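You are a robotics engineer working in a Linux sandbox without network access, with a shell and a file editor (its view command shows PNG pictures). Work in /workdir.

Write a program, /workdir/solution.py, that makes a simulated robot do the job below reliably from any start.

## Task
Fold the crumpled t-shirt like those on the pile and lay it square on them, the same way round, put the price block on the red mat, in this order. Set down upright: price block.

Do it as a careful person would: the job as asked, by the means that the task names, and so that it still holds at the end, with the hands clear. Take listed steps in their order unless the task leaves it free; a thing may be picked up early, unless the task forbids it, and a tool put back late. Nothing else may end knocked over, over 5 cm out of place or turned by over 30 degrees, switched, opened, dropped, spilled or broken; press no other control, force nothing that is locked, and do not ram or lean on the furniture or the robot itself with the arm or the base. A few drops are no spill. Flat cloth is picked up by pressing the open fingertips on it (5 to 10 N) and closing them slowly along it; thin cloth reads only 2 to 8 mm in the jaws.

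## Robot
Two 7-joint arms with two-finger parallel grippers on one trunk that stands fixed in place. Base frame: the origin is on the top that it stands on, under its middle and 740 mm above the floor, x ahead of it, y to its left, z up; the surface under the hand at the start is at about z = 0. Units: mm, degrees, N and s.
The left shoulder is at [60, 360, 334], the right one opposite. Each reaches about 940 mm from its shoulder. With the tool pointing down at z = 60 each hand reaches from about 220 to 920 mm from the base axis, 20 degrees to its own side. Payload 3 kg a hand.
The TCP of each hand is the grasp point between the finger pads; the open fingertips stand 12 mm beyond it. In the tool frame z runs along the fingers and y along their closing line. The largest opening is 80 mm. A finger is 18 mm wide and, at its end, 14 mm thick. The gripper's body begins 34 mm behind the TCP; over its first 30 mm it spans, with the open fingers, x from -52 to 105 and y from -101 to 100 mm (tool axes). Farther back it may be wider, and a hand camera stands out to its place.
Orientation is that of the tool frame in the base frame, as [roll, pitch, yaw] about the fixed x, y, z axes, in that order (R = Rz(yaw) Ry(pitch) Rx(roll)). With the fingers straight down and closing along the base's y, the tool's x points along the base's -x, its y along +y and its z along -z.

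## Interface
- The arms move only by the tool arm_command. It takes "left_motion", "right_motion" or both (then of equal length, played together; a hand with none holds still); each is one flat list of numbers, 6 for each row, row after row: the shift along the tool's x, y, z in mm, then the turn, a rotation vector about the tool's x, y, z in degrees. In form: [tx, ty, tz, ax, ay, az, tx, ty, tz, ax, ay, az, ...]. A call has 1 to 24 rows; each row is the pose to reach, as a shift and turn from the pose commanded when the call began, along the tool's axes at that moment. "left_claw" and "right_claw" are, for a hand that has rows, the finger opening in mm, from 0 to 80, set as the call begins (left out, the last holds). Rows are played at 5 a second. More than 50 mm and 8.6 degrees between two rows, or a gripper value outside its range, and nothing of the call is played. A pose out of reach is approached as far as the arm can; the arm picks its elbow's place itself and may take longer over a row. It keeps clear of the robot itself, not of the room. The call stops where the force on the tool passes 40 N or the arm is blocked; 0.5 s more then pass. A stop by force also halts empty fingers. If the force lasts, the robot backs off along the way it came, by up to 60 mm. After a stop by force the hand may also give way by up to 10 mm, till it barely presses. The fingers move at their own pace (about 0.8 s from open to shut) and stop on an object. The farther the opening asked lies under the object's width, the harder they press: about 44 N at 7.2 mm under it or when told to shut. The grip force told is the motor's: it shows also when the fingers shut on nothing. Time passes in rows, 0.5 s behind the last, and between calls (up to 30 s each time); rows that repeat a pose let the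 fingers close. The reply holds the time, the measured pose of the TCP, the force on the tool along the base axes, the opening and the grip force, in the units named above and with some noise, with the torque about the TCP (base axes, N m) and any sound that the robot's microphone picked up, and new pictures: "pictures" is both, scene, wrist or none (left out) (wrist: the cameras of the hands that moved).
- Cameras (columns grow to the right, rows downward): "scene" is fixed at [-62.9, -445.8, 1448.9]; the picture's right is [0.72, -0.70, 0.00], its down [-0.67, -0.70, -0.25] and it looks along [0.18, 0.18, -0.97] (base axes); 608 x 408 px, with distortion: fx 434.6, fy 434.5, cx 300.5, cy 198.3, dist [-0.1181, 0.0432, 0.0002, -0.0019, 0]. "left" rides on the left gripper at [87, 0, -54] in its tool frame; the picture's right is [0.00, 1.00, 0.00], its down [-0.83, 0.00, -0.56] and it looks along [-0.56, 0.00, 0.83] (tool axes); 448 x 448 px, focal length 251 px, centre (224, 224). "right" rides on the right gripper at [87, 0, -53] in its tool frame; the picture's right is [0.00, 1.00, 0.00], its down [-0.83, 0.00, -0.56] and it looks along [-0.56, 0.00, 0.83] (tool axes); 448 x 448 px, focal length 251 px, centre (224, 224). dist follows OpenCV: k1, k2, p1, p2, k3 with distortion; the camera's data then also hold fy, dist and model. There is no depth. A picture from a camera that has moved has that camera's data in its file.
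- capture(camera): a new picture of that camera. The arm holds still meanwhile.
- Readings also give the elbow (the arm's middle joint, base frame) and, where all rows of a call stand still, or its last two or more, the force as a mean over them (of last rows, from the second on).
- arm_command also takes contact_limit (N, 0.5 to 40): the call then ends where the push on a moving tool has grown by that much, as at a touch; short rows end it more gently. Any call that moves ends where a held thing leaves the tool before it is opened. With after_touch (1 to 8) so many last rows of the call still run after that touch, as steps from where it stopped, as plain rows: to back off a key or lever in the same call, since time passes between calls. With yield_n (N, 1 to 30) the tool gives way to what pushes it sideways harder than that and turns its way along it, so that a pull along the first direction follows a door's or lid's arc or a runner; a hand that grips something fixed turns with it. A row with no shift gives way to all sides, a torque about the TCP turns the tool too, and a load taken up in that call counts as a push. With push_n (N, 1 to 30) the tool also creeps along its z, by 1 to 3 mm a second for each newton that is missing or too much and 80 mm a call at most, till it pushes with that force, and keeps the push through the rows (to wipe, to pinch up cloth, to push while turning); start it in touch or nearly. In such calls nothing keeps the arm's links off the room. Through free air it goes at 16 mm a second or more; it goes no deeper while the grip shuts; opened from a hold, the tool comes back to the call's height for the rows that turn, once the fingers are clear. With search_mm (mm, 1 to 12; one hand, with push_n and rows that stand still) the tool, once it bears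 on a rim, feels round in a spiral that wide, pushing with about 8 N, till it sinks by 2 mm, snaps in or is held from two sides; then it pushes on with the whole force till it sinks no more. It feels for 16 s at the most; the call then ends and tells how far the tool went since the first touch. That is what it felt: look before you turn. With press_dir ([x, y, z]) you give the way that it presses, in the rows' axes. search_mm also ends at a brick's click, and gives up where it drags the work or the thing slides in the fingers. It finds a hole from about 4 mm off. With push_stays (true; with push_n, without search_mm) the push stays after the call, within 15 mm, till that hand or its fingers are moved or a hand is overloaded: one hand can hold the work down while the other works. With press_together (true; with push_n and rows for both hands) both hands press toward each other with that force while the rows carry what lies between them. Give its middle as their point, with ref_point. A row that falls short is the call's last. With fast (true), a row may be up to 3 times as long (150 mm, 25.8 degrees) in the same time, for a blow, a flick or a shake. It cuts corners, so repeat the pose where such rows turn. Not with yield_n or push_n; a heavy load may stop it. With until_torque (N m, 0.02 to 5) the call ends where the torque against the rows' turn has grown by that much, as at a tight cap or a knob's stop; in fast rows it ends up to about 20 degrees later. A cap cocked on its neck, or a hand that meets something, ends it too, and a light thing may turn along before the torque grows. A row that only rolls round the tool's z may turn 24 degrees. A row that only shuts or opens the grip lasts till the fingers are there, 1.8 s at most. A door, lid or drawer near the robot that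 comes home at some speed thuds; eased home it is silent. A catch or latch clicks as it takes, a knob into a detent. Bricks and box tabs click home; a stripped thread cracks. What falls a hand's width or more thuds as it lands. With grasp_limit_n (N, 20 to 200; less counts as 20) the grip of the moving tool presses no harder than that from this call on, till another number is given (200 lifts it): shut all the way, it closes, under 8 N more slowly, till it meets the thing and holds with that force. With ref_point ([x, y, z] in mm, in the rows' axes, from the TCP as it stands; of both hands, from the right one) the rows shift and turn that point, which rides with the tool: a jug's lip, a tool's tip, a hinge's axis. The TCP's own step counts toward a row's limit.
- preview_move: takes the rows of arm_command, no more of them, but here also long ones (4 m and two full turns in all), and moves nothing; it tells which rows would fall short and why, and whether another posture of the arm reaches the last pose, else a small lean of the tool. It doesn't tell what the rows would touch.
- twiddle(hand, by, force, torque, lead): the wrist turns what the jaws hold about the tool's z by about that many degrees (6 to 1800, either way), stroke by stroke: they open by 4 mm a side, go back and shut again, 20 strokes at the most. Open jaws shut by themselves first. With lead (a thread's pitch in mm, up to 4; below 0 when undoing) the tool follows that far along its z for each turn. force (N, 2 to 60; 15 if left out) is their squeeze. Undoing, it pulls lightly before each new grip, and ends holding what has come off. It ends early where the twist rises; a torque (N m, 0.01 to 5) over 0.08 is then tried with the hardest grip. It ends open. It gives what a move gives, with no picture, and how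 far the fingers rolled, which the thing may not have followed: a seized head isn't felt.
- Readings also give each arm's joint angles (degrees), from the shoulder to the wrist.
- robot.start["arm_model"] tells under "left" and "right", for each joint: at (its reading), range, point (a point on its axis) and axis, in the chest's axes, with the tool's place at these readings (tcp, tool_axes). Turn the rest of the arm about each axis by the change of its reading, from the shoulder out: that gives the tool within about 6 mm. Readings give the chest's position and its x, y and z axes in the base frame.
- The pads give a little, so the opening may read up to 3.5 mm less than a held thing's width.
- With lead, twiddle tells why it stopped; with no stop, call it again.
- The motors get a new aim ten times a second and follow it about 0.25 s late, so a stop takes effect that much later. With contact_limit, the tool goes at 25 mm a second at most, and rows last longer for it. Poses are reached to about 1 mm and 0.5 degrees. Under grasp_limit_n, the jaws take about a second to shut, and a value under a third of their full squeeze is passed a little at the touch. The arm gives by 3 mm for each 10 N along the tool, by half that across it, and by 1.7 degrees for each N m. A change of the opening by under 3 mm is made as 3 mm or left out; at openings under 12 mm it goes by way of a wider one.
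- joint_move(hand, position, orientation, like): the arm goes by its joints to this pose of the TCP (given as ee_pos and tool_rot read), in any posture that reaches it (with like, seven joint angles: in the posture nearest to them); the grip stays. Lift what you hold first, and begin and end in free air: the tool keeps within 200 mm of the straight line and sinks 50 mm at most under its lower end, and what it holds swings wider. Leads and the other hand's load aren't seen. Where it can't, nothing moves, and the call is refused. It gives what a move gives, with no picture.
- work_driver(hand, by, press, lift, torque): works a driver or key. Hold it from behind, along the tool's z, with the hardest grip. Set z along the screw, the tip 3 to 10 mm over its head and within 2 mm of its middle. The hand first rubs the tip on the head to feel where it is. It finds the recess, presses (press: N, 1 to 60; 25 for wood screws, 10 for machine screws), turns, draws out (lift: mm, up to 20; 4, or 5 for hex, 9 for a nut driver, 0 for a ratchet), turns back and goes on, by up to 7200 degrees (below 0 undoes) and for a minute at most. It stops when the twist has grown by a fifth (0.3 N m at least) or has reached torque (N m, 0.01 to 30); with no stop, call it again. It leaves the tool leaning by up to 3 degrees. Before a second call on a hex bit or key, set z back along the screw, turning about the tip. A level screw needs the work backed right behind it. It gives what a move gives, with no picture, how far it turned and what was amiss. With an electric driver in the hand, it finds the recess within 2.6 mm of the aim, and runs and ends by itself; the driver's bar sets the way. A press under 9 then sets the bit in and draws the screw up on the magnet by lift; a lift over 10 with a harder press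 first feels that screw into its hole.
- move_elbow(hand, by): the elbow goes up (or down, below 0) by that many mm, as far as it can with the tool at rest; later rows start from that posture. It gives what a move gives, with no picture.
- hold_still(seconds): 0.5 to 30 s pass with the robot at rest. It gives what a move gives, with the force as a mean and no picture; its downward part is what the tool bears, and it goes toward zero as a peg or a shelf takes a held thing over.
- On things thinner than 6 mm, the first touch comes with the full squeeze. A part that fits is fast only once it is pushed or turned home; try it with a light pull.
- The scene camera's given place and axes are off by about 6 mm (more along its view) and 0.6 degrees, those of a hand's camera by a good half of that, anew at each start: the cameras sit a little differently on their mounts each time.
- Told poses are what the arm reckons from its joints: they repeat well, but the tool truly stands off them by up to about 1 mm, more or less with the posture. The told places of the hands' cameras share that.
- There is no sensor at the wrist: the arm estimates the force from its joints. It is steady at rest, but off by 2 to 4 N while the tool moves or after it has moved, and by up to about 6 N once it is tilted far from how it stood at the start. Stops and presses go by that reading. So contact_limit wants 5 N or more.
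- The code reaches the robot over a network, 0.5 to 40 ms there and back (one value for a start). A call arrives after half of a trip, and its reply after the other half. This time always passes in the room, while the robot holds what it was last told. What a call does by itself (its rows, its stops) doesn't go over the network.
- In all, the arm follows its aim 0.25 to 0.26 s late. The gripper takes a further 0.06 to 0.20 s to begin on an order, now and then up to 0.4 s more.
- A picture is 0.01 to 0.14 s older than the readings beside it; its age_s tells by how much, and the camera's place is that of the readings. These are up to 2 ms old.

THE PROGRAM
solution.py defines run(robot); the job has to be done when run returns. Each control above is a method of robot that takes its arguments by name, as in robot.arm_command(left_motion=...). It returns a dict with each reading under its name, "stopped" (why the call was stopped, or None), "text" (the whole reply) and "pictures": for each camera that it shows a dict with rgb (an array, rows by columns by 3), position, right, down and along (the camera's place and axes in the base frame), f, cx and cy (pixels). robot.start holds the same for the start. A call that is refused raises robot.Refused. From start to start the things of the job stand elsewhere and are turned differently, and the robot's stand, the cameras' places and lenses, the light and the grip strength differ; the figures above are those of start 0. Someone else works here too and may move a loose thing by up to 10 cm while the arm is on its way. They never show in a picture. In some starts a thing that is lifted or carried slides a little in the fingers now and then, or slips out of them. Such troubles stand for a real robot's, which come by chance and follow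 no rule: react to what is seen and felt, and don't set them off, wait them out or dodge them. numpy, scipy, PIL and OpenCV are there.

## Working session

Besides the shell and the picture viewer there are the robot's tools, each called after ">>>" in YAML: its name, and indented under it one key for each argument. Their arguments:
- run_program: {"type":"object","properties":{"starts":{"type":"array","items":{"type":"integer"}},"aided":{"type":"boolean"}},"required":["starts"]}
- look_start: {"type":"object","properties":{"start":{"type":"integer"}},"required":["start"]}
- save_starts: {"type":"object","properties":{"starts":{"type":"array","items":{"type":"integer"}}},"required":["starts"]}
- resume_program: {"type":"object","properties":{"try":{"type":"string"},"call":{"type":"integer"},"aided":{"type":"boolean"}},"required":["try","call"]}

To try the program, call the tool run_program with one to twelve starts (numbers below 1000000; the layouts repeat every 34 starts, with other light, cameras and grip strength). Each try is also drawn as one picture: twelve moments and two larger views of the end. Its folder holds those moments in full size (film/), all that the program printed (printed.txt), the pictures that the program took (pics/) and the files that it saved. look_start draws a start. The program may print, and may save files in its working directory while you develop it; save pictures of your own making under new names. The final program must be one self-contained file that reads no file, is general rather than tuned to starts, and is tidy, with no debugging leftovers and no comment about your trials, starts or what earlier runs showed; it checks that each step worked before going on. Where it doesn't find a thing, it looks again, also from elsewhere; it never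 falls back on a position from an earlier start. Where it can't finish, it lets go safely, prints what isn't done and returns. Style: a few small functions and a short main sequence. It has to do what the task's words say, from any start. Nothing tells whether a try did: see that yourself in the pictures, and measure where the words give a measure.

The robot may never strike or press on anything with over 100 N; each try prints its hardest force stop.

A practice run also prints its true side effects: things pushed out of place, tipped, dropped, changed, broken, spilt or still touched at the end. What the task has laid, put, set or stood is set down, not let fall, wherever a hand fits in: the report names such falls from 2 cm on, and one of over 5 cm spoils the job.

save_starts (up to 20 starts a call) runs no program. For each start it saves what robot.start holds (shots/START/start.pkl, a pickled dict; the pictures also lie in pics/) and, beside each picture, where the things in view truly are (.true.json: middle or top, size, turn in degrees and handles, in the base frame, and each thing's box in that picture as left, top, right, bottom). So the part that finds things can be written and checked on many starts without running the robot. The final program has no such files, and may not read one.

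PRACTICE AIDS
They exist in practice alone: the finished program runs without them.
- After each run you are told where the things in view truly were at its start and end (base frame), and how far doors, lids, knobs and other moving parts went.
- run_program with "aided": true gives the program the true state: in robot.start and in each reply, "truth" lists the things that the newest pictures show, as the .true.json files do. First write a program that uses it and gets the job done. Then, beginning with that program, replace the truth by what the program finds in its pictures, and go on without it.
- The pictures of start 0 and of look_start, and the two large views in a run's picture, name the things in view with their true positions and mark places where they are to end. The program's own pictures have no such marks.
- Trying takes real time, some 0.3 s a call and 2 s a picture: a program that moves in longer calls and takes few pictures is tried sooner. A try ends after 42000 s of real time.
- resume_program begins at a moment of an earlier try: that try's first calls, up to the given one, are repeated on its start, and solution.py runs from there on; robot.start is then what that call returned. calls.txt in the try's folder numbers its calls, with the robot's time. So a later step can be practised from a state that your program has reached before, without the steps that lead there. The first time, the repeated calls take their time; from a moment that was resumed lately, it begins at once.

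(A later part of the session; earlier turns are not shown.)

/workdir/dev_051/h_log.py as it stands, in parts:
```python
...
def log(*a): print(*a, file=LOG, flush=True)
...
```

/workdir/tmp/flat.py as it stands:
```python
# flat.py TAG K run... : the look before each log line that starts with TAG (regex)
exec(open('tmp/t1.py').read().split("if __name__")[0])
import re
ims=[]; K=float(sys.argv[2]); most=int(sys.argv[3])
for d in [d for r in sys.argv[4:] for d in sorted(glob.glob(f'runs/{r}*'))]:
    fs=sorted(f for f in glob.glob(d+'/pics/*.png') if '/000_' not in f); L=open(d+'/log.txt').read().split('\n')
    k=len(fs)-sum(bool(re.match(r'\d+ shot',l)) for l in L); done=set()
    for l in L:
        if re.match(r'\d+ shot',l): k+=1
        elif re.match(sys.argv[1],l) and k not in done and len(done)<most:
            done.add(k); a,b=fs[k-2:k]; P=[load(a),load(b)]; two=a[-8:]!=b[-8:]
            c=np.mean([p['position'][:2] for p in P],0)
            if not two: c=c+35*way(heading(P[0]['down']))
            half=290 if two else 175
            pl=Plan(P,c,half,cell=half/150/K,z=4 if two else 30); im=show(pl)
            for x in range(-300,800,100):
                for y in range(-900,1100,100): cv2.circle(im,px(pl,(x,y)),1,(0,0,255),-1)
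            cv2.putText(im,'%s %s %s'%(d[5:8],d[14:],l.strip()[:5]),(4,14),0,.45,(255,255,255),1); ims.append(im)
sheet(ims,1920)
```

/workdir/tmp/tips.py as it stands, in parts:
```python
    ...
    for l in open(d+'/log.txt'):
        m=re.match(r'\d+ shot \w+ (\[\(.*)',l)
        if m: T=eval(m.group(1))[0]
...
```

```bash
cd /workdir; cat > tmp/hm.py <<'EOF'
# hm.py RUN : true hem and neck along the strip's frame, before and after the half fold
import re,sys,glob,numpy as np
way=lambda a:np.array([np.cos(np.radians(a)),np.sin(np.radians(a))])
for d in [d for r in sys.argv[1:] for d in sorted(glob.glob(f'runs/{r}*'))]:
    T=None; S=None; o=''
    for l in open(d+'/log.txt'):
        m=re.match(r'\d+ shot \w+ (\[\(.*)',l)
        if m:
            T=eval(m.group(1))[0]
            if S: o+=' -> '+f(T)+' top %d'%T[3]; break
        m=re.match(r'strip \[ *(-?\d+)\. +(-?\d+)\.\] (-?[\d.]+) \S+ \S+ \S+ (.*)',l)
        if m and T:
            c=np.array([float(m.group(1)),float(m.group(2))]); a=float(m.group(3)); dr=max(0,215-c[0])*(abs(a)<25)
            f=lambda T:'hem %s neck %s'%([int((np.array(p[:2])-c)@way(a)-dr*(T is not S)) for p in T[0][:2]],[int((np.array(T[1][:2])-c)@way(a)-dr*(T is not S)),int((np.array(T[1][:2])-c)@way(a+90)),int(T[1][2])])
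            if not S: S=T; o='draw %d %s | %s'%(dr,m.group(4),f(T))
    print(d[5:].replace('_start',' '),o)
EOF
python3 tmp/hm.py 051 052;  python3 tmp/flat.py '^(  grip 4|strip)' 1.05 3 052_start68 052_start105 052_start109 052_start111 052_start58 052_start89
```

```text
051 104 draw 0 428 38 77 | hem [10, 18] neck [433, -4, 2] -> hem [18, 23] neck [-15, -12, 9] top 44
051 105 draw 0 426 38 74 | hem [10, 18] neck [425, -2, 2] -> hem [13, 21] neck [4, 8, 8] top 42
051 107 draw 0 430 38 78 | hem [9, 23] neck [432, -22, 2] -> hem [6, 30] neck [9, -27, 27] top 44
051 108 draw 0 425 38 76 | hem [11, 11] neck [428, -4, 2] -> hem [6, 13] neck [-14, -5, 2] top 37
051 109 draw 0 430 38 72 | hem [6, 11] neck [430, -2, 2] -> hem [9, 14] neck [-15, -22, 4] top 42
051 111 draw 113 392 38 84 | hem [1, 18] neck [420, 31, 2] -> hem [-111, -94] neck [305, 28, 2] top 40
051 112 draw 120 435 38 65 | hem [9, 10] neck [423, 11, 2] -> hem [2, 7] neck [-14, 21, 8] top 42
051 114 draw 117 430 38 75 | hem [4, 10] neck [427, 12, 1] -> hem [9, 24] neck [31, 14, 32] top 46
051 119 draw 0 428 38 72 | hem [10, 15] neck [429, -7, 2] -> hem [3, 10] neck [33, -8, 33] top 63
051 125 draw 109 432 44 64 | hem [4, 20] neck [425, 3, -4] -> hem [14, 29] neck [-1, 14, 2] top 39
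051 133 draw 0 433 38 75 | hem [8, 30] neck [435, -13, 2] -> hem [10, 30] neck [-4, -26, 7] top 39
051 59 draw 113 425 38 69 | hem [5, 15] neck [422, -4, 1] -> hem [-2, 3] neck [-15, -5, 5] top 39
052 104 draw 156 432 50 70 w 174 low | hem [10, 12] neck [427, 7, -8] -> hem [-7, 5] neck [5, 12, 6] top 43
052 105 draw 0 427 38 71 w 188 low | hem [7, 11] neck [427, 4, 2] -> hem [7, 11] neck [427, 4, 2] top 34
052 107 draw 144 423 44 75 w 175 low | hem [8, 12] neck [417, 7, -17] -> hem [-13, -10] neck [13, -7, 19] top 55
052 109 draw 150 431 54 77 w 172  | hem [23, 12] neck [421, 17, -15] -> hem [5, 0] neck [29, 10, 40] top 58
052 111 draw 112 436 45 68 w 162  | hem [3, 29] neck [426, 13, -2] -> hem [2, 21] neck [22, 31, 31] top 51
052 119 draw 149 424 45 75 w 178  | hem [8, 17] neck [420, -1, -14] -> hem [-6, -1] neck [30, -6, 33] top 63
052 125 
052 133 draw 156 425 41 66 w 171  | hem [17, 17] neck [424, -10, -10] -> hem [10, 12] neck [19, -3, 41] top 59
052 38 draw 0 427 38 79 w 186  | hem [10, 11] neck [425, 8, 2] -> hem [10, 11] neck [425, 8, 2] top 43
052 58 draw 143 423 50 78 w 168  | hem [10, 5] neck [416, 16, -18] -> hem [-14, -19] neck [35, 6, 37] top 66
052 68 draw 0 423 38 74 w 194 low | hem [12, 11] neck [429, -8, 2] -> hem [12, 11] neck [429, -8, 2] top 34
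052 89 draw 125 432 38 76 w 191 low | hem [12, 11] neck [427, -8, 2] -> hem [-22, -19] neck [6, -3, 6] top 44
```

View /workdir/tmp/v.jpg

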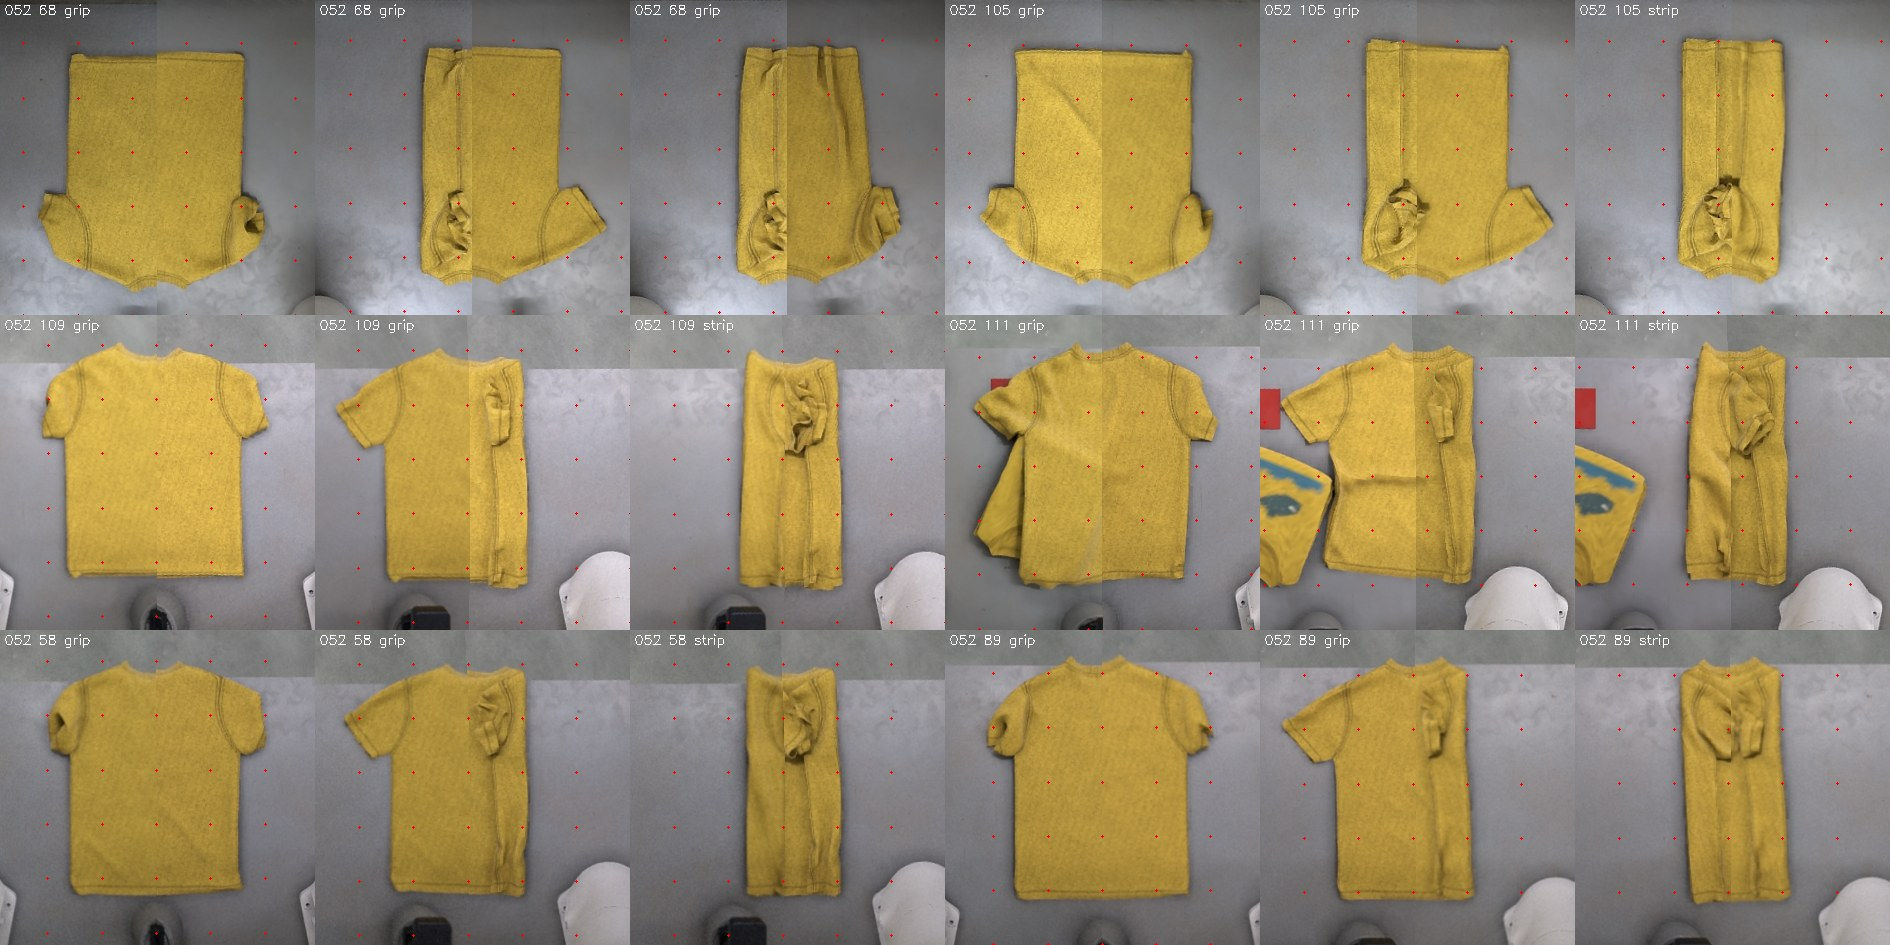

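```bash
cd /workdir; wc -l dev/*.py; cat dev/mk.sh; cat dev/a_geo.py
```

```text
  370 dev/a_geo.py
  130 dev/b_see.py
  659 dev/c_steps.py
   51 dev/h_log.py
   38 dev/kin.py
   22 dev/main.py
    1 dev/model.py
   39 dev/r0.py
   26 dev/r1.py
   27 dev/r10.py
   28 dev/r2.py
   19 dev/r3.py
   11 dev/r4.py
    6 dev/r5.py
   32 dev/r6.py
    3 dev/r7.py
   41 dev/r7lib.py
   19 dev/r8.py
   19 dev/r9.py
 1541 total
#!/bin/sh
# mk.sh runfile : builds solution.py for practice
cd /workdir; cat dev/a_geo.py dev/b_see.py dev/c_steps.py dev/h_log.py "$@" > solution.py; python3 -m py_compile solution.py
"""Fold the crumpled t-shirt, lay it on the pile, and put the price block on the red mat.

A station holds a pose for one hand or both. A hand's pose is (x, y, z, yaw, lean x, lean y): yaw is the heading that its camera looks toward,
the jaws close across it, and the fingers lean from straight down by so many degrees toward x and y.
"""
from contextlib import suppress
from itertools import permutations, product

import cv2
import numpy as np
from numpy.linalg import norm
from scipy import ndimage
from scipy.optimize import least_squares
from scipy.spatial.transform import Rotation

HANDS = ('left', 'right')
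SIDE = {'left': 1, 'right': -1}
SHOULDER = {hand: np.array([60.0, 360.0 * SIDE[hand]]) for hand in HANDS}
POLE = np.zeros(2)      # the camera pole on the robot's trunk
TIP = 12                # mm from the TCP to the fingertips
UPPER, FORE = 326.6, 392.8          # lengths of the upper arm and the forearm
KINKS = (14.6, 12.1)                # how far each of them is cranked, in degrees
# The joint angles to keep within; the second keeps the elbows from reaching far behind the robot.
JOINTS = np.array([(-150, 150), (-52, 90), (-1, 1), (60, 164), (-1, 1), (-20, 170), (-200, 110)]).T
# Balls that enclose a hand, in its tool frame, and the radii of these and of the balls on the wrist and forearm.
HAND = np.array([(0, -68, -67), (0, 68, -67), (82, 0, -60), (0, 0, -67), (0, 0, -135), (0, 0, -215)])
RADII = np.array([40, 40, 35, 42, 52, 62, 62, 55, 58, 66, 80])
BEHIND, AHEAD = -255, 675           # no part of an arm goes farther back or ahead than this
TABLE = (740, 1040)                 # the table's depth, and how far to the side it is used
PADS = np.array([0, 31.5, 104.9])           # the finger pads' place before a rightly mounted hand camera
FINGER_ROW = 284        # the hand's own fingers fill a wrist picture from this row on
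# The feet of the pole and of the arms, as circles.
FEET = [((0, 0), 50)] + [((x, y * side), radius) for x, y, radius in ((60, 360, 73), (60, 435, 18), (-20, 360, 84)) for side in (1, -1)]
# Colours, as lowest hue, highest hue and least saturation.
YELLOW, PRINT, WOOD, RED = (36, 65, 0.42), (150, 215, 0.2), (14, 35, 0.22), (345, 372, 0.4)
BLOCK, MAT = (60, 30, 34), (110, 75, 3)     # length, width and height
FLAT = np.array([437, 322])                 # the flat shirt with its collar, without its sleeves
STRIP = np.array([425, 189])                # the shirt with both sides folded in
HEAVY = np.array([-7, 0])                 # the folded shirt's centre of weight, from its middle, with its left side folded first
RIM = np.array([p for p in product(np.linspace(-0.5, 0.5, 9), repeat=2) if max(map(abs, p)) == 0.5])


class Failed(Exception):
    """A step did not work."""


# ---------------------------------------------------------------- geometry

def way(angle):
    return np.array([np.cos(np.radians(angle)), np.sin(np.radians(angle))])


def heading(vector):
    return np.degrees(np.arctan2(vector[1], vector[0]))


def wrap(angle):
    return (angle + 180) % 360 - 180


class Frame:
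    """Axes on the table: s runs toward the heading `angle`, t to the left of it."""

    def __init__(self, origin, angle):
        self.origin, self.angle = np.array(origin, float), angle
        self.axes = np.array([way(angle), way(angle + 90)])

    def at(self, s, t=0.0):
        return self.origin + np.array([s, t]) @ self.axes

    def of(self, points):
        return (points - self.origin) @ self.axes.T


def route(start, goal, bend=None, count=8):
    """Frames from one frame to another, on a curve that leans toward the place `bend`."""
    bend = (start.origin + goal.origin) / 2 if bend is None else bend
    return [Frame((1 - k) ** 2 * start.origin + 2 * k * (1 - k) * bend + k ** 2 * goal.origin,
                  start.angle + k * wrap(goal.angle - start.angle)) for k in np.linspace(0, 1, count)]


def cramp(places, least):
    """How much nearer than `least` these places for a hand are to the pole or an arm's foot."""
    return np.maximum(least - norm(np.array(places)[:, None] - [POLE, *SHOULDER.values()], axis=2), 0).sum()


def rotation(pose):
    upright = Rotation.from_euler('xz', pose[..., [3, 3]] * [0, 1] + 180, degrees=True)
    return Rotation.from_rotvec(pose[..., [5, 4, 4]] * [1, -1, 0], degrees=True) * upright


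def raised(station, by):
    return {hand: pose + [0, 0, by, 0, 0, 0] for hand, pose in station.items()}


def apart(a, b):
    """How far two poses are apart, counted in steps of 12 mm or 4 degrees."""
    return max(norm(a[:3] - b[:3]) / 12, np.degrees((rotation(a).inv() * rotation(b)).magnitude()) / 4)


def wrist_turn(hand, xy, yaw):
    """The yaw equal to `yaw` that lies nearest the middle of the wrist's range at xy."""
    middle = heading(xy - SHOULDER[hand]) - 45 * SIDE[hand]
    return middle + wrap(yaw - middle)


def ring(point, centre, least, most=np.inf):
    """The nearest place to `point` that is between least and most from `centre`."""
    distance = norm(point - centre) + 1e-9
    return centre + (point - centre) * np.clip(distance, least, most) / distance


def skeleton(hand, poses):
    """For each pose, roughly: the joint angles with the elbow straight up, and the middles of the arm's balls."""
    tool, shoulder = rotation(poses).as_matrix(), np.r_[SHOULDER[hand], 334]
    balls = poses[:, None, :3] + HAND @ tool.transpose(0, 2, 1)
    top = poses[:, :3] - 207 * tool[:, :, 2] - shoulder
    turn = heading(top.T)
    pitch = heading([-tool[:, 2, 2], (tool[:, :2, 2].T * way(turn)).sum(axis=0)])
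    wrist = np.array([norm(top[:, :2], axis=1), top[:, 2]]) - 88 * way(pitch)
    reach = np.clip(norm(wrist, axis=0), 100, 715)
    lift = heading(wrist) + np.degrees(np.arccos((UPPER ** 2 + reach ** 2 - FORE ** 2) / (2 * UPPER * reach)))
    bend = np.degrees(np.arccos((reach ** 2 - UPPER ** 2 - FORE ** 2) / (2 * UPPER * FORE))) + sum(KINKS) + reach - norm(wrist, axis=0)
    tilt, elbow = 90 - KINKS[0] - lift, UPPER * way(lift)
    arm = []
    for part, inward in ((0, 0), (0.05, 70), (0.3, 35), (0.6, 0), (1, 0)):
        out, up = wrist + part * (elbow - wrist)
        arm.append(shoulder + np.r_[out * way(turn) + inward * way(turn - 90 * SIDE[hand]), [up]].T)
    joints = [-SIDE[hand] * turn, tilt, 0 * turn, bend, 0 * turn, 180 - pitch - tilt - bend, SIDE[hand] * (poses[:, 3] - turn)]
    return np.transpose(joints), np.hstack([balls, np.stack(arm, axis=1)])


def faults(poses, pile=None):
    """For rows of poses: how far, in mm, the arms would pass each of their limits or cut into each other or what is round them."""
    parts, bodies = [], []
    for hand, rows in poses.items():
        joints, balls = skeleton(hand, np.atleast_2d(rows))
        parts += [2.5 * abs(joints - np.clip(joints, *JOINTS)), 3 * (RADII + 15 - balls[..., 2]), 3 * (RADII + balls[..., 0] - AHEAD),
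                  RADII - balls[..., 0] + BEHIND, RADII + 35 - norm(balls[..., :2] - POLE, axis=-1)]
        parts += [np.minimum(RADII + (80 if owner == hand else 94) - norm(balls[..., :2] - foot, axis=-1), 430 - balls[..., 2])
                  for owner, foot in SHOULDER.items()]
        if pile:
            parts.append(3 * (RADII + 10 - norm(np.maximum([pile.gap(balls[..., :2]), balls[..., 2] - pile.top - 9], 0), axis=0)))
        bodies.append(balls)
    if len(bodies) == 2:
        parts.append((RADII[:, None] + RADII + 35 - norm(bodies[0][:, :, None] - bodies[1][:, None], axis=-1)).max(axis=2))
    return np.maximum(np.hstack(parts), 0)


def strain(poses, pile=None):
    return norm(faults(poses, pile), axis=1).max()


def eased(stations, level=0, pile=None):
    """The stations with the hands leaned as little and as evenly as frees them of strain.

    At the first `level` stations no lean along a closing line is added, so that both fingertips still reach the table.
    """
    plain = np.array([list(station.values()) for station in stations])
    axes = np.stack([way(plain[..., 3] + quarter) for quarter in (0, 90)])
    axes[1, :, :level] = 0

    def posed(leans):
        added = np.einsum('...sha,axsh->...shx', leans, axes)
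        return plain + np.concatenate([np.zeros(added.shape[:-1] + (4,)), added], axis=-1)

    def misfits(rows):
        leans = rows.reshape(len(rows), len(plain), -1, 2)
        poses = posed(leans).reshape(-1, *plain.shape[1:])
        parts = faults(dict(zip(stations[0], poses.transpose(1, 0, 2))), pile), leans * [0.5, 1.2], np.diff(leans, axis=1)
        return np.hstack([part.reshape(len(rows), -1) for part in parts])

    size = 2 * plain[..., 0].size
    best = least_squares(lambda x: misfits(x[None])[0], np.zeros(size), lambda x: (misfits(x + np.eye(size)) - misfits(x[None])).T,
                         bounds=(-42, 42), x_scale=10, ftol=0.003, max_nfev=15).x
    return [dict(zip(stations[0], poses)) for poses in posed(best.reshape(len(plain), -1, 2))]


def leaned(station):
    return eased([station])[0]


def divided(stations, step):
    """Rows through the stations (each a pose for every hand), at most `step` mm and 8 degrees apart."""
    rows = []
    for a, b in zip(stations, stations[1:]):
        count = max(max(norm(b[h][:3] - a[h][:3]) / step, norm(b[h][3:] - a[h][3:]) / 7.5, 1) for h in b)
        count = int(np.ceil(count))
        rows += [{h: a[h] + (b[h] - a[h]) * i / count for h in b} for i in range(1, count + 1)]
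    return rows


def swing(hand, start, goal):
    """Poses on the way that a hand takes round its shoulder when the arm goes by its joints."""
    ends = [pose[:2] - SHOULDER[hand] for pose in (start, goal)]
    poses = np.linspace(start, goal, 16)
    poses[:, :2] = SHOULDER[hand] + (np.linspace(*map(norm, ends), 16) * way(np.linspace(*map(heading, ends), 16))).T
    return poses


def stops(hand, start, goal):
    """The poses that take a hand to the goal. An arc that is wide, or bulges toward a wall ahead, is cut into smaller ones."""
    arc = swing(hand, start, goal)
    fronts = (skeleton(hand, arc)[1][..., 0] + RADII).max(axis=1)
    bulge = fronts - max(fronts[0], fronts[-1], AHEAD - 50)
    if bulge.max() < 12 and norm(arc[8, :2] - (start[:2] + goal[:2]) / 2) < 180 or norm(start[:2] - goal[:2]) < 120:
        return [goal]
    middle = leaned({hand: arc[8] - [max(bulge[8], 0), 0, 0, 0, 0, 0]})[hand]
    return stops(hand, start, middle) + stops(hand, middle, goal)


def rest(hand):
    return np.array([330, 640 * SIDE[hand], 480, -90 * SIDE[hand], 0, 15 * SIDE[hand]], float)


def over(station, by=100):
    """The station raised, its hands drawn away from each other, from the pole and from the other arm's foot."""
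    station = raised(station, by)
    middle, spread = np.mean([pose[:2] for pose in station.values()], axis=0), 100 * (len(station) - 1)
    for _, (hand, pose) in product(range(3), station.items()):
        pose[:2] = ring(ring(ring(pose[:2], middle, spread), SHOULDER[hand] * [1, -1], 300), POLE, 215)
    return leaned(station)


# ---------------------------------------------------------------- the arms

class Arms:
    def __init__(self, robot):
        self.robot, self.reading, self.claws = robot, robot.start, {}
        self.mounts = {hand: mount_error(robot.start['pictures'][hand]) for hand in HANDS}

    def shots(self, hands=HANDS):
        """A picture from each of the hands, with its camera's place put right."""
        pictures = [self.robot.capture(camera=hand)['pictures'][hand] for hand in hands]
        return [{**p, 'position': p['position'] + self.mounts[hand] @ np.array([p['right'], p['down'], p['along']])}
                for hand, p in zip(hands, pictures)]

    def pose(self, hand):
        turn = Rotation.from_euler('xyz', self.reading[hand + '_tool_rot'], degrees=True)
        fingers = turn.apply([0, 0, 1])
        lean = way(heading(fingers)) * np.degrees(np.arccos(np.clip(-fingers[2], -1, 1)))
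        upright = Rotation.from_rotvec([-lean[1], lean[0], 0], degrees=True) * turn
        place = np.array(self.reading[hand + '_ee_pos'], float)
        return np.r_[place, wrist_turn(hand, place[:2], heading(upright.apply([-1, 0, 0]))), lean]

    def poses(self, hands=HANDS):
        return {hand: self.pose(hand) for hand in hands}

    def opening(self, hand):
        return self.reading[hand + '_opening']

    def holds(self, hand):
        return self.claws.get(hand + '_claw') == 0 and self.opening(hand) > 1.2

    def motions(self, rows):
        """The rows as arm_command takes them: shifts and turns along the tools' present axes."""
        result = {}
        for hand, now in self.poses(rows[0]).items():
            back = rotation(now).inv()
            shifts = back.apply([row[hand][:3] - now[:3] for row in rows])
            turns = np.array([(back * rotation(row[hand])).as_rotvec(degrees=True) for row in rows])
            for last, turn in zip(turns, turns[1:]):
                if norm(turn - last) > 180:
                    turn -= 360 * turn / norm(turn)
            result[hand + '_motion'] = np.hstack([shifts, turns]).ravel().tolist()
        return result

    def can(self, stations):
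        some = [stations[i] for i in np.unique(np.linspace(0, len(stations) - 1, 24).round().astype(int))]
        return 'short' not in self.robot.preview_move(**self.motions(some))['text']

    def play(self, rows, claw=None, **options):
        """Play the rows; tell whether the hands got to the last one."""
        claws = {} if claw is None else {
            hand + '_claw': float(min(width, 80)) for hand, width in zip(rows[0], np.broadcast_to(claw, len(rows[0])))}
        self.claws.update(claws)
        for first in range(0, len(rows), 24):
            part = rows[first:first + 24]
            self.reading = self.robot.arm_command(**self.motions(part), **claws, **options)
            if self.reading['stopped'] or any(apart(self.pose(h), pose) > 1 for h, pose in part[-1].items()):
                return False
        return True

    def move(self, stations, step=45, **options):
        if not self.play(divided([self.poses(stations[0])] + stations, step), **options):
            raise Failed('an arm did not get there: %s' % (self.reading['stopped'] or 'out of reach'))

    def travel(self, goal):
        """Take the hands to the goal one at a time, by their joints. One that has no goal, or is in the way, goes to rest."""
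        goal = {hand: goal.get(hand, rest(hand)) for hand in HANDS}
        orders = [[(a, first), (b, second), (b, goal[b]), (a, goal[a])] for a, b in permutations(HANDS)
                  for first, second in ((goal[a], goal[b]), (rest(a), goal[b]), (rest(a), rest(b)))]
        for order in sorted(orders, key=self.crowding):
            with suppress(self.robot.Refused):
                if all(self.reach(hand, pose) for hand, pose in order):
                    return
        raise Failed('there is no free way for the arms')

    def draw_in(self):
        """Bring a hand that is far out in toward its shoulder, so that it sweeps no wide arc."""
        for hand, pose in self.poses().items():
            if norm(pose[:2] - SHOULDER[hand]) > 480:
                with suppress(self.robot.Refused):
                    self.reach(hand, np.r_[ring(pose[:2], SHOULDER[hand], 0, 430), max(pose[2], 400), pose[3], 0, 0])

    def crowding(self, order):
        now, total = self.poses(), 0
        for hand, pose in order:
            if abs(pose - now[hand]).max() > 3:
                legs = [now[hand], *stops(hand, now[hand], pose)]
                arc = np.vstack([swing(hand, *leg) for leg in zip(legs, legs[1:])])
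                total += 5 + strain({**{h: np.tile(p, (len(arc), 1)) for h, p in now.items()}, hand: arc})
            now[hand] = pose
        return total

    def reach(self, hand, pose):
        """Go to the pose by the joints; tell whether the hand got there."""
        for stop in stops(hand, self.pose(hand), pose):
            if abs(stop - self.pose(hand)).max() > 3:
                self.reading = self.robot.joint_move(
                    hand=hand, position=stop[:3].tolist(), orientation=rotation(stop).as_euler('xyz', degrees=True).tolist(),
                    like=skeleton(hand, stop[None])[0][0].tolist())
                if 'force' in (self.reading['stopped'] or ''):
                    raise Failed('the %s arm has met something' % hand)
        return abs(pose - self.pose(hand)).max() < 8

    def jaws(self, hands, width, **options):
        self.play([self.poses(hands)], claw=width, **options)

    def let_go(self):
        """Lower what a hand still holds until it touches, open the jaws and lift the hands."""
        holding = list(filter(self.holds, HANDS))
        for z, options in ((140, {}), (20, {'contact_limit': 8})) if holding else ():
            now = self.poses(holding)
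            low = leaned({hand: np.r_[pose[:2], min(pose[2], z), pose[3:]] for hand, pose in now.items()})
            self.play(divided([now, low], 30), **options)
        self.jaws(HANDS, 80)
        now = {hand: pose for hand, pose in self.poses().items() if pose[2] < 200}
        if now:
            self.play(divided([now, over(now)], 35))

    def start_on(self, ways):
        """Hover over the start of the easiest of the ways that the arms can follow, and return its stations."""
        for _, stations in sorted(ways, key=lambda option: option[0])[:4]:
            with suppress(Failed):
                self.travel(over(stations[0]))
                if self.can(stations + [over(stations[-1])]):
                    return stations
        raise Failed('the arms cannot reach there')


def ways_along(tracks, pile, level=1):
    """The ways to share out tracks among the hands; each is a measure of its effort and a list of stations.

    A track is a list of (x, y, z, closing direction, lean toward it). At its first `level` points both fingertips touch down.
    """
    options = []
    for hands, flips in product(permutations(HANDS, len(tracks)), product((90, -90), repeat=len(tracks))):
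        yaws = [wrist_turn(h, t[0][:2], t[0][3] + flip) - t[0][3] for h, t, flip in zip(hands, tracks, flips)]
        stations = eased([{h: np.r_[p[:3], p[3] + yaw, p[4] * way(p[3])] for h, p, yaw in zip(hands, points, yaws)}
                          for points in zip(*tracks)], level, pile)
        rows = divided([over(stations[0])] + stations + [over(stations[-1])], 30)
        rows = {hand: np.array([row[hand] for row in rows]) for hand in hands}
        worst = strain(rows, pile)
        effort = worst + sum(norm(stations[0][h][4:]) + norm(rows[h][:, 4:], axis=1).max()
                             + 0.04 * norm(rows[h][0, :2] - SHOULDER[h]) for h in hands) / 2
        options.append((effort, worst, stations, (hands[0][0], flips)))
    options.sort(key=lambda option: option[0])
    log('  ways', [(o[3], round(o[0]), round(o[1])) for o in options[:3]], why(options[0][2], pile))
    return [(effort, stations) for effort, worst, stations, _ in options if worst < 70]
```

```bash
cd /workdir; cat dev/b_see.py
```

```text
# ---------------------------------------------------------------- seeing

def balanced(picture):
    """The picture's colours as floats, with the grey of the table made neutral."""
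    rgb = picture['rgb'].astype(np.float32) + 1
    grey = rgb[:FINGER_ROW][(rgb.min(2) > 0.75 * rgb.max(2))[:FINGER_ROW]]
    white = np.median(grey, axis=0) if len(grey) > 2000 else np.ones(3, np.float32)
    return rgb * (white.mean() / white / 256)


def project(picture, points):
    offset = points - np.array(picture['position'])
    depth = np.maximum(offset @ np.array(picture['along']), 1e-3)
    return [(picture['f'] * (offset @ np.array(picture[axis])) / depth + picture[centre]).astype(np.float32)
            for axis, centre in (('right', 'cx'), ('down', 'cy'))]


def mount_error(picture):
    """How far a hand's camera sits from its told place, along its own axes, going by the pads of the open jaws."""
    light = np.log(5 + cv2.GaussianBlur(picture['rgb'].astype(np.float32).mean(axis=2), None, 0.8))
    pads = []
    for half in (light, light[:, ::-1]):
        tip, face = np.clip(-np.gradient(half, axis=0), -0.2, 0.2), np.clip(np.gradient(half, axis=1), -0.2, 0.2)
        fit = sum(tip[282:322, 105 - k:150 - k] + face[283 + k:323 + k, 105:150] for k in range(10, 27))
        pads.append(np.add(np.unravel_index(cv2.GaussianBlur(fit, None, 1).argmax(), fit.shape), (282, 105)) - 223.5)
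    (row_a, column_a), (row_b, column_b) = pads
    seen = np.array([column_a - column_b, row_a + row_b, 2 * picture['f']]) * 40 / -(column_a + column_b)
    return (PADS - seen) * (norm(PADS - seen) < 12)


class Plan:
    """Wrist pictures laid flat on a grid round `centre`, each cell from the camera that sees it most steeply."""

    def __init__(self, pictures, centre, half, cell=2.0, z=3.0):
        self.cell, self.pictures = cell, pictures
        axes = [np.arange(-extent, extent, cell) for extent in np.broadcast_to(half, 2)]
        self.xy = np.stack(np.meshgrid(*axes, indexing='ij'), axis=-1) + centre
        self.rgb, least = np.zeros(self.xy.shape[:2] + (3,), np.float32), np.full(self.xy.shape[:2], np.inf)
        for picture in pictures:
            rgb, seen = self.laid(picture, balanced(picture), z)
            slant = norm(self.xy - picture['position'][:2], axis=2) / picture['position'][2]
            better = seen & (slant < least)
            self.rgb[better], least[better] = rgb[better], slant[better]
        self.seen = np.isfinite(least)
        self.hue, self.saturation, self.value = cv2.split(cv2.cvtColor(self.rgb, cv2.COLOR_RGB2HSV))

    def laid(self, picture, image, z):
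        u, v = project(picture, np.dstack([self.xy, np.broadcast_to(z, self.xy.shape[:2])]))
        return cv2.remap(image, u, v, cv2.INTER_LINEAR), (u > 0) & (u < image.shape[1] - 1) & (v > 0) & (v < FINGER_ROW)

    def colour(self, low, high, saturation):
        return ((self.hue - low) % 360 < high - low) & (self.saturation > saturation) & (self.value > 0.05)

    def printed(self):
        return self.colour(*PRINT)

    def cloth(self):
        yellow = self.colour(*YELLOW)
        near = ndimage.distance_transform_edt(~yellow) * self.cell < 25
        return ndimage.binary_fill_holes(ndimage.binary_closing(yellow | (self.printed() & near)))

    def blobs(self, mask, least):
        """The mask's connected parts of at least `least` square mm, largest first."""
        labels, count = ndimage.label(ndimage.binary_opening(mask))
        parts = sorted((labels == k for k in range(1, count + 1)), key=np.sum, reverse=True)
        return [part for part in parts if part.sum() * self.cell ** 2 >= least]

    def nearest(self, mask, place, least):
        """The part of the mask, of at least `least` square mm, whose middle is nearest to `place`."""
        parts = self.blobs(mask, least)
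        if not parts:
            raise Failed('it is not where it was seen before')
        return min(parts, key=lambda part: norm(self.xy[part].mean(axis=0) - place))

    def heights(self, top=90):
        """The height of every cell, from the parallax between the first two pictures."""
        greys = [np.log(balanced(picture)[:, :, :2].mean(axis=2)) for picture in self.pictures[:2]]
        fine = [np.tanh(12 * (cv2.GaussianBlur(g, None, 0.7) - cv2.GaussianBlur(g, None, 3))) for g in greys]
        levels, window, scores = np.arange(-6.0, top, 1.5), 5 / self.cell, []
        for z in levels:
            a, b = (self.laid(picture, image, z)[0] for picture, image in zip(self.pictures, fine))
            ab, aa, bb = (cv2.GaussianBlur(term, None, window) for term in (a * b, a * a, b * b))
            scores.append(ab / np.sqrt(aa * bb + 1e-6))
        return ndimage.median_filter(levels[np.argmax(scores, axis=0)], 3)

    def lobes(self, mask):
        """The parts that stick out of the mask's rounded bulk."""
        core = ndimage.distance_transform_edt(mask) * self.cell >= 50
        beyond = ndimage.distance_transform_edt(~core) * self.cell - 50
        return [(part, self.xy[part & (beyond > beyond[part].max() / 2)].mean(axis=0))
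                for part in self.blobs(mask & (beyond > 4), 300)]


def front_edge(pictures):
    """How far ahead the table ends: where the colour changes most along a line across it."""
    plan = Plan(pictures, (530, 0), (210, 200), z=0)
    steps = norm(np.median(np.diff(np.log(cv2.GaussianBlur(plan.rgb, None, 1) + 0.02), axis=0), axis=1), axis=1)
    log('front', [(plan.xy[i, 0, 0] + 1, round(float(steps[i]), 3)) for i in np.argsort(-steps) if steps[i] == steps[max(0, i - 6):i + 7].max()][:3])
    return plan.xy[steps.argmax(), 0, 0] + 1


def box(points):
    """The smallest rectangle round the points: a frame at its middle along its longer side, its length and width."""
    centre, size, angle = cv2.minAreaRect(points.astype(np.float32))
    return Frame(centre, angle + 90 * (size[1] > size[0])), max(size), min(size)


def hem_frame(points, angle, depth, cell=2.0):
    """A frame in the middle of the cloth's square end, facing about `angle`; its width, and how square it is."""
    best = None
    for turn in np.arange(-40, 40.5, 0.5):
        frame = Frame((0, 0), angle + turn)
        st = frame.of(points)
        start = np.partition(st[:, 0], 20)[20]
        across = st[st[:, 0] < start + depth, 1]
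        low, high = np.percentile(across, [0.3, 99.7])
        fill = len(across) * cell ** 2 / (depth * (high - low + 2 * cell))
        if best is None or fill > best[2]:
            best = Frame(frame.at(start, (low + high) / 2), frame.angle), high - low + 2 * cell, fill
    return best


def edge(st, along, at, sign, band=10):
    """How far the points st reach toward `sign` across the axis `along`, at the place `at` on that axis."""
    near = st[abs(st[:, along] - at) < band, 1 - along]
    if not len(near):
        raise Failed('the shirt does not lie as expected')
    return sign * (np.percentile(sign * near, 99.5) + 1)
```

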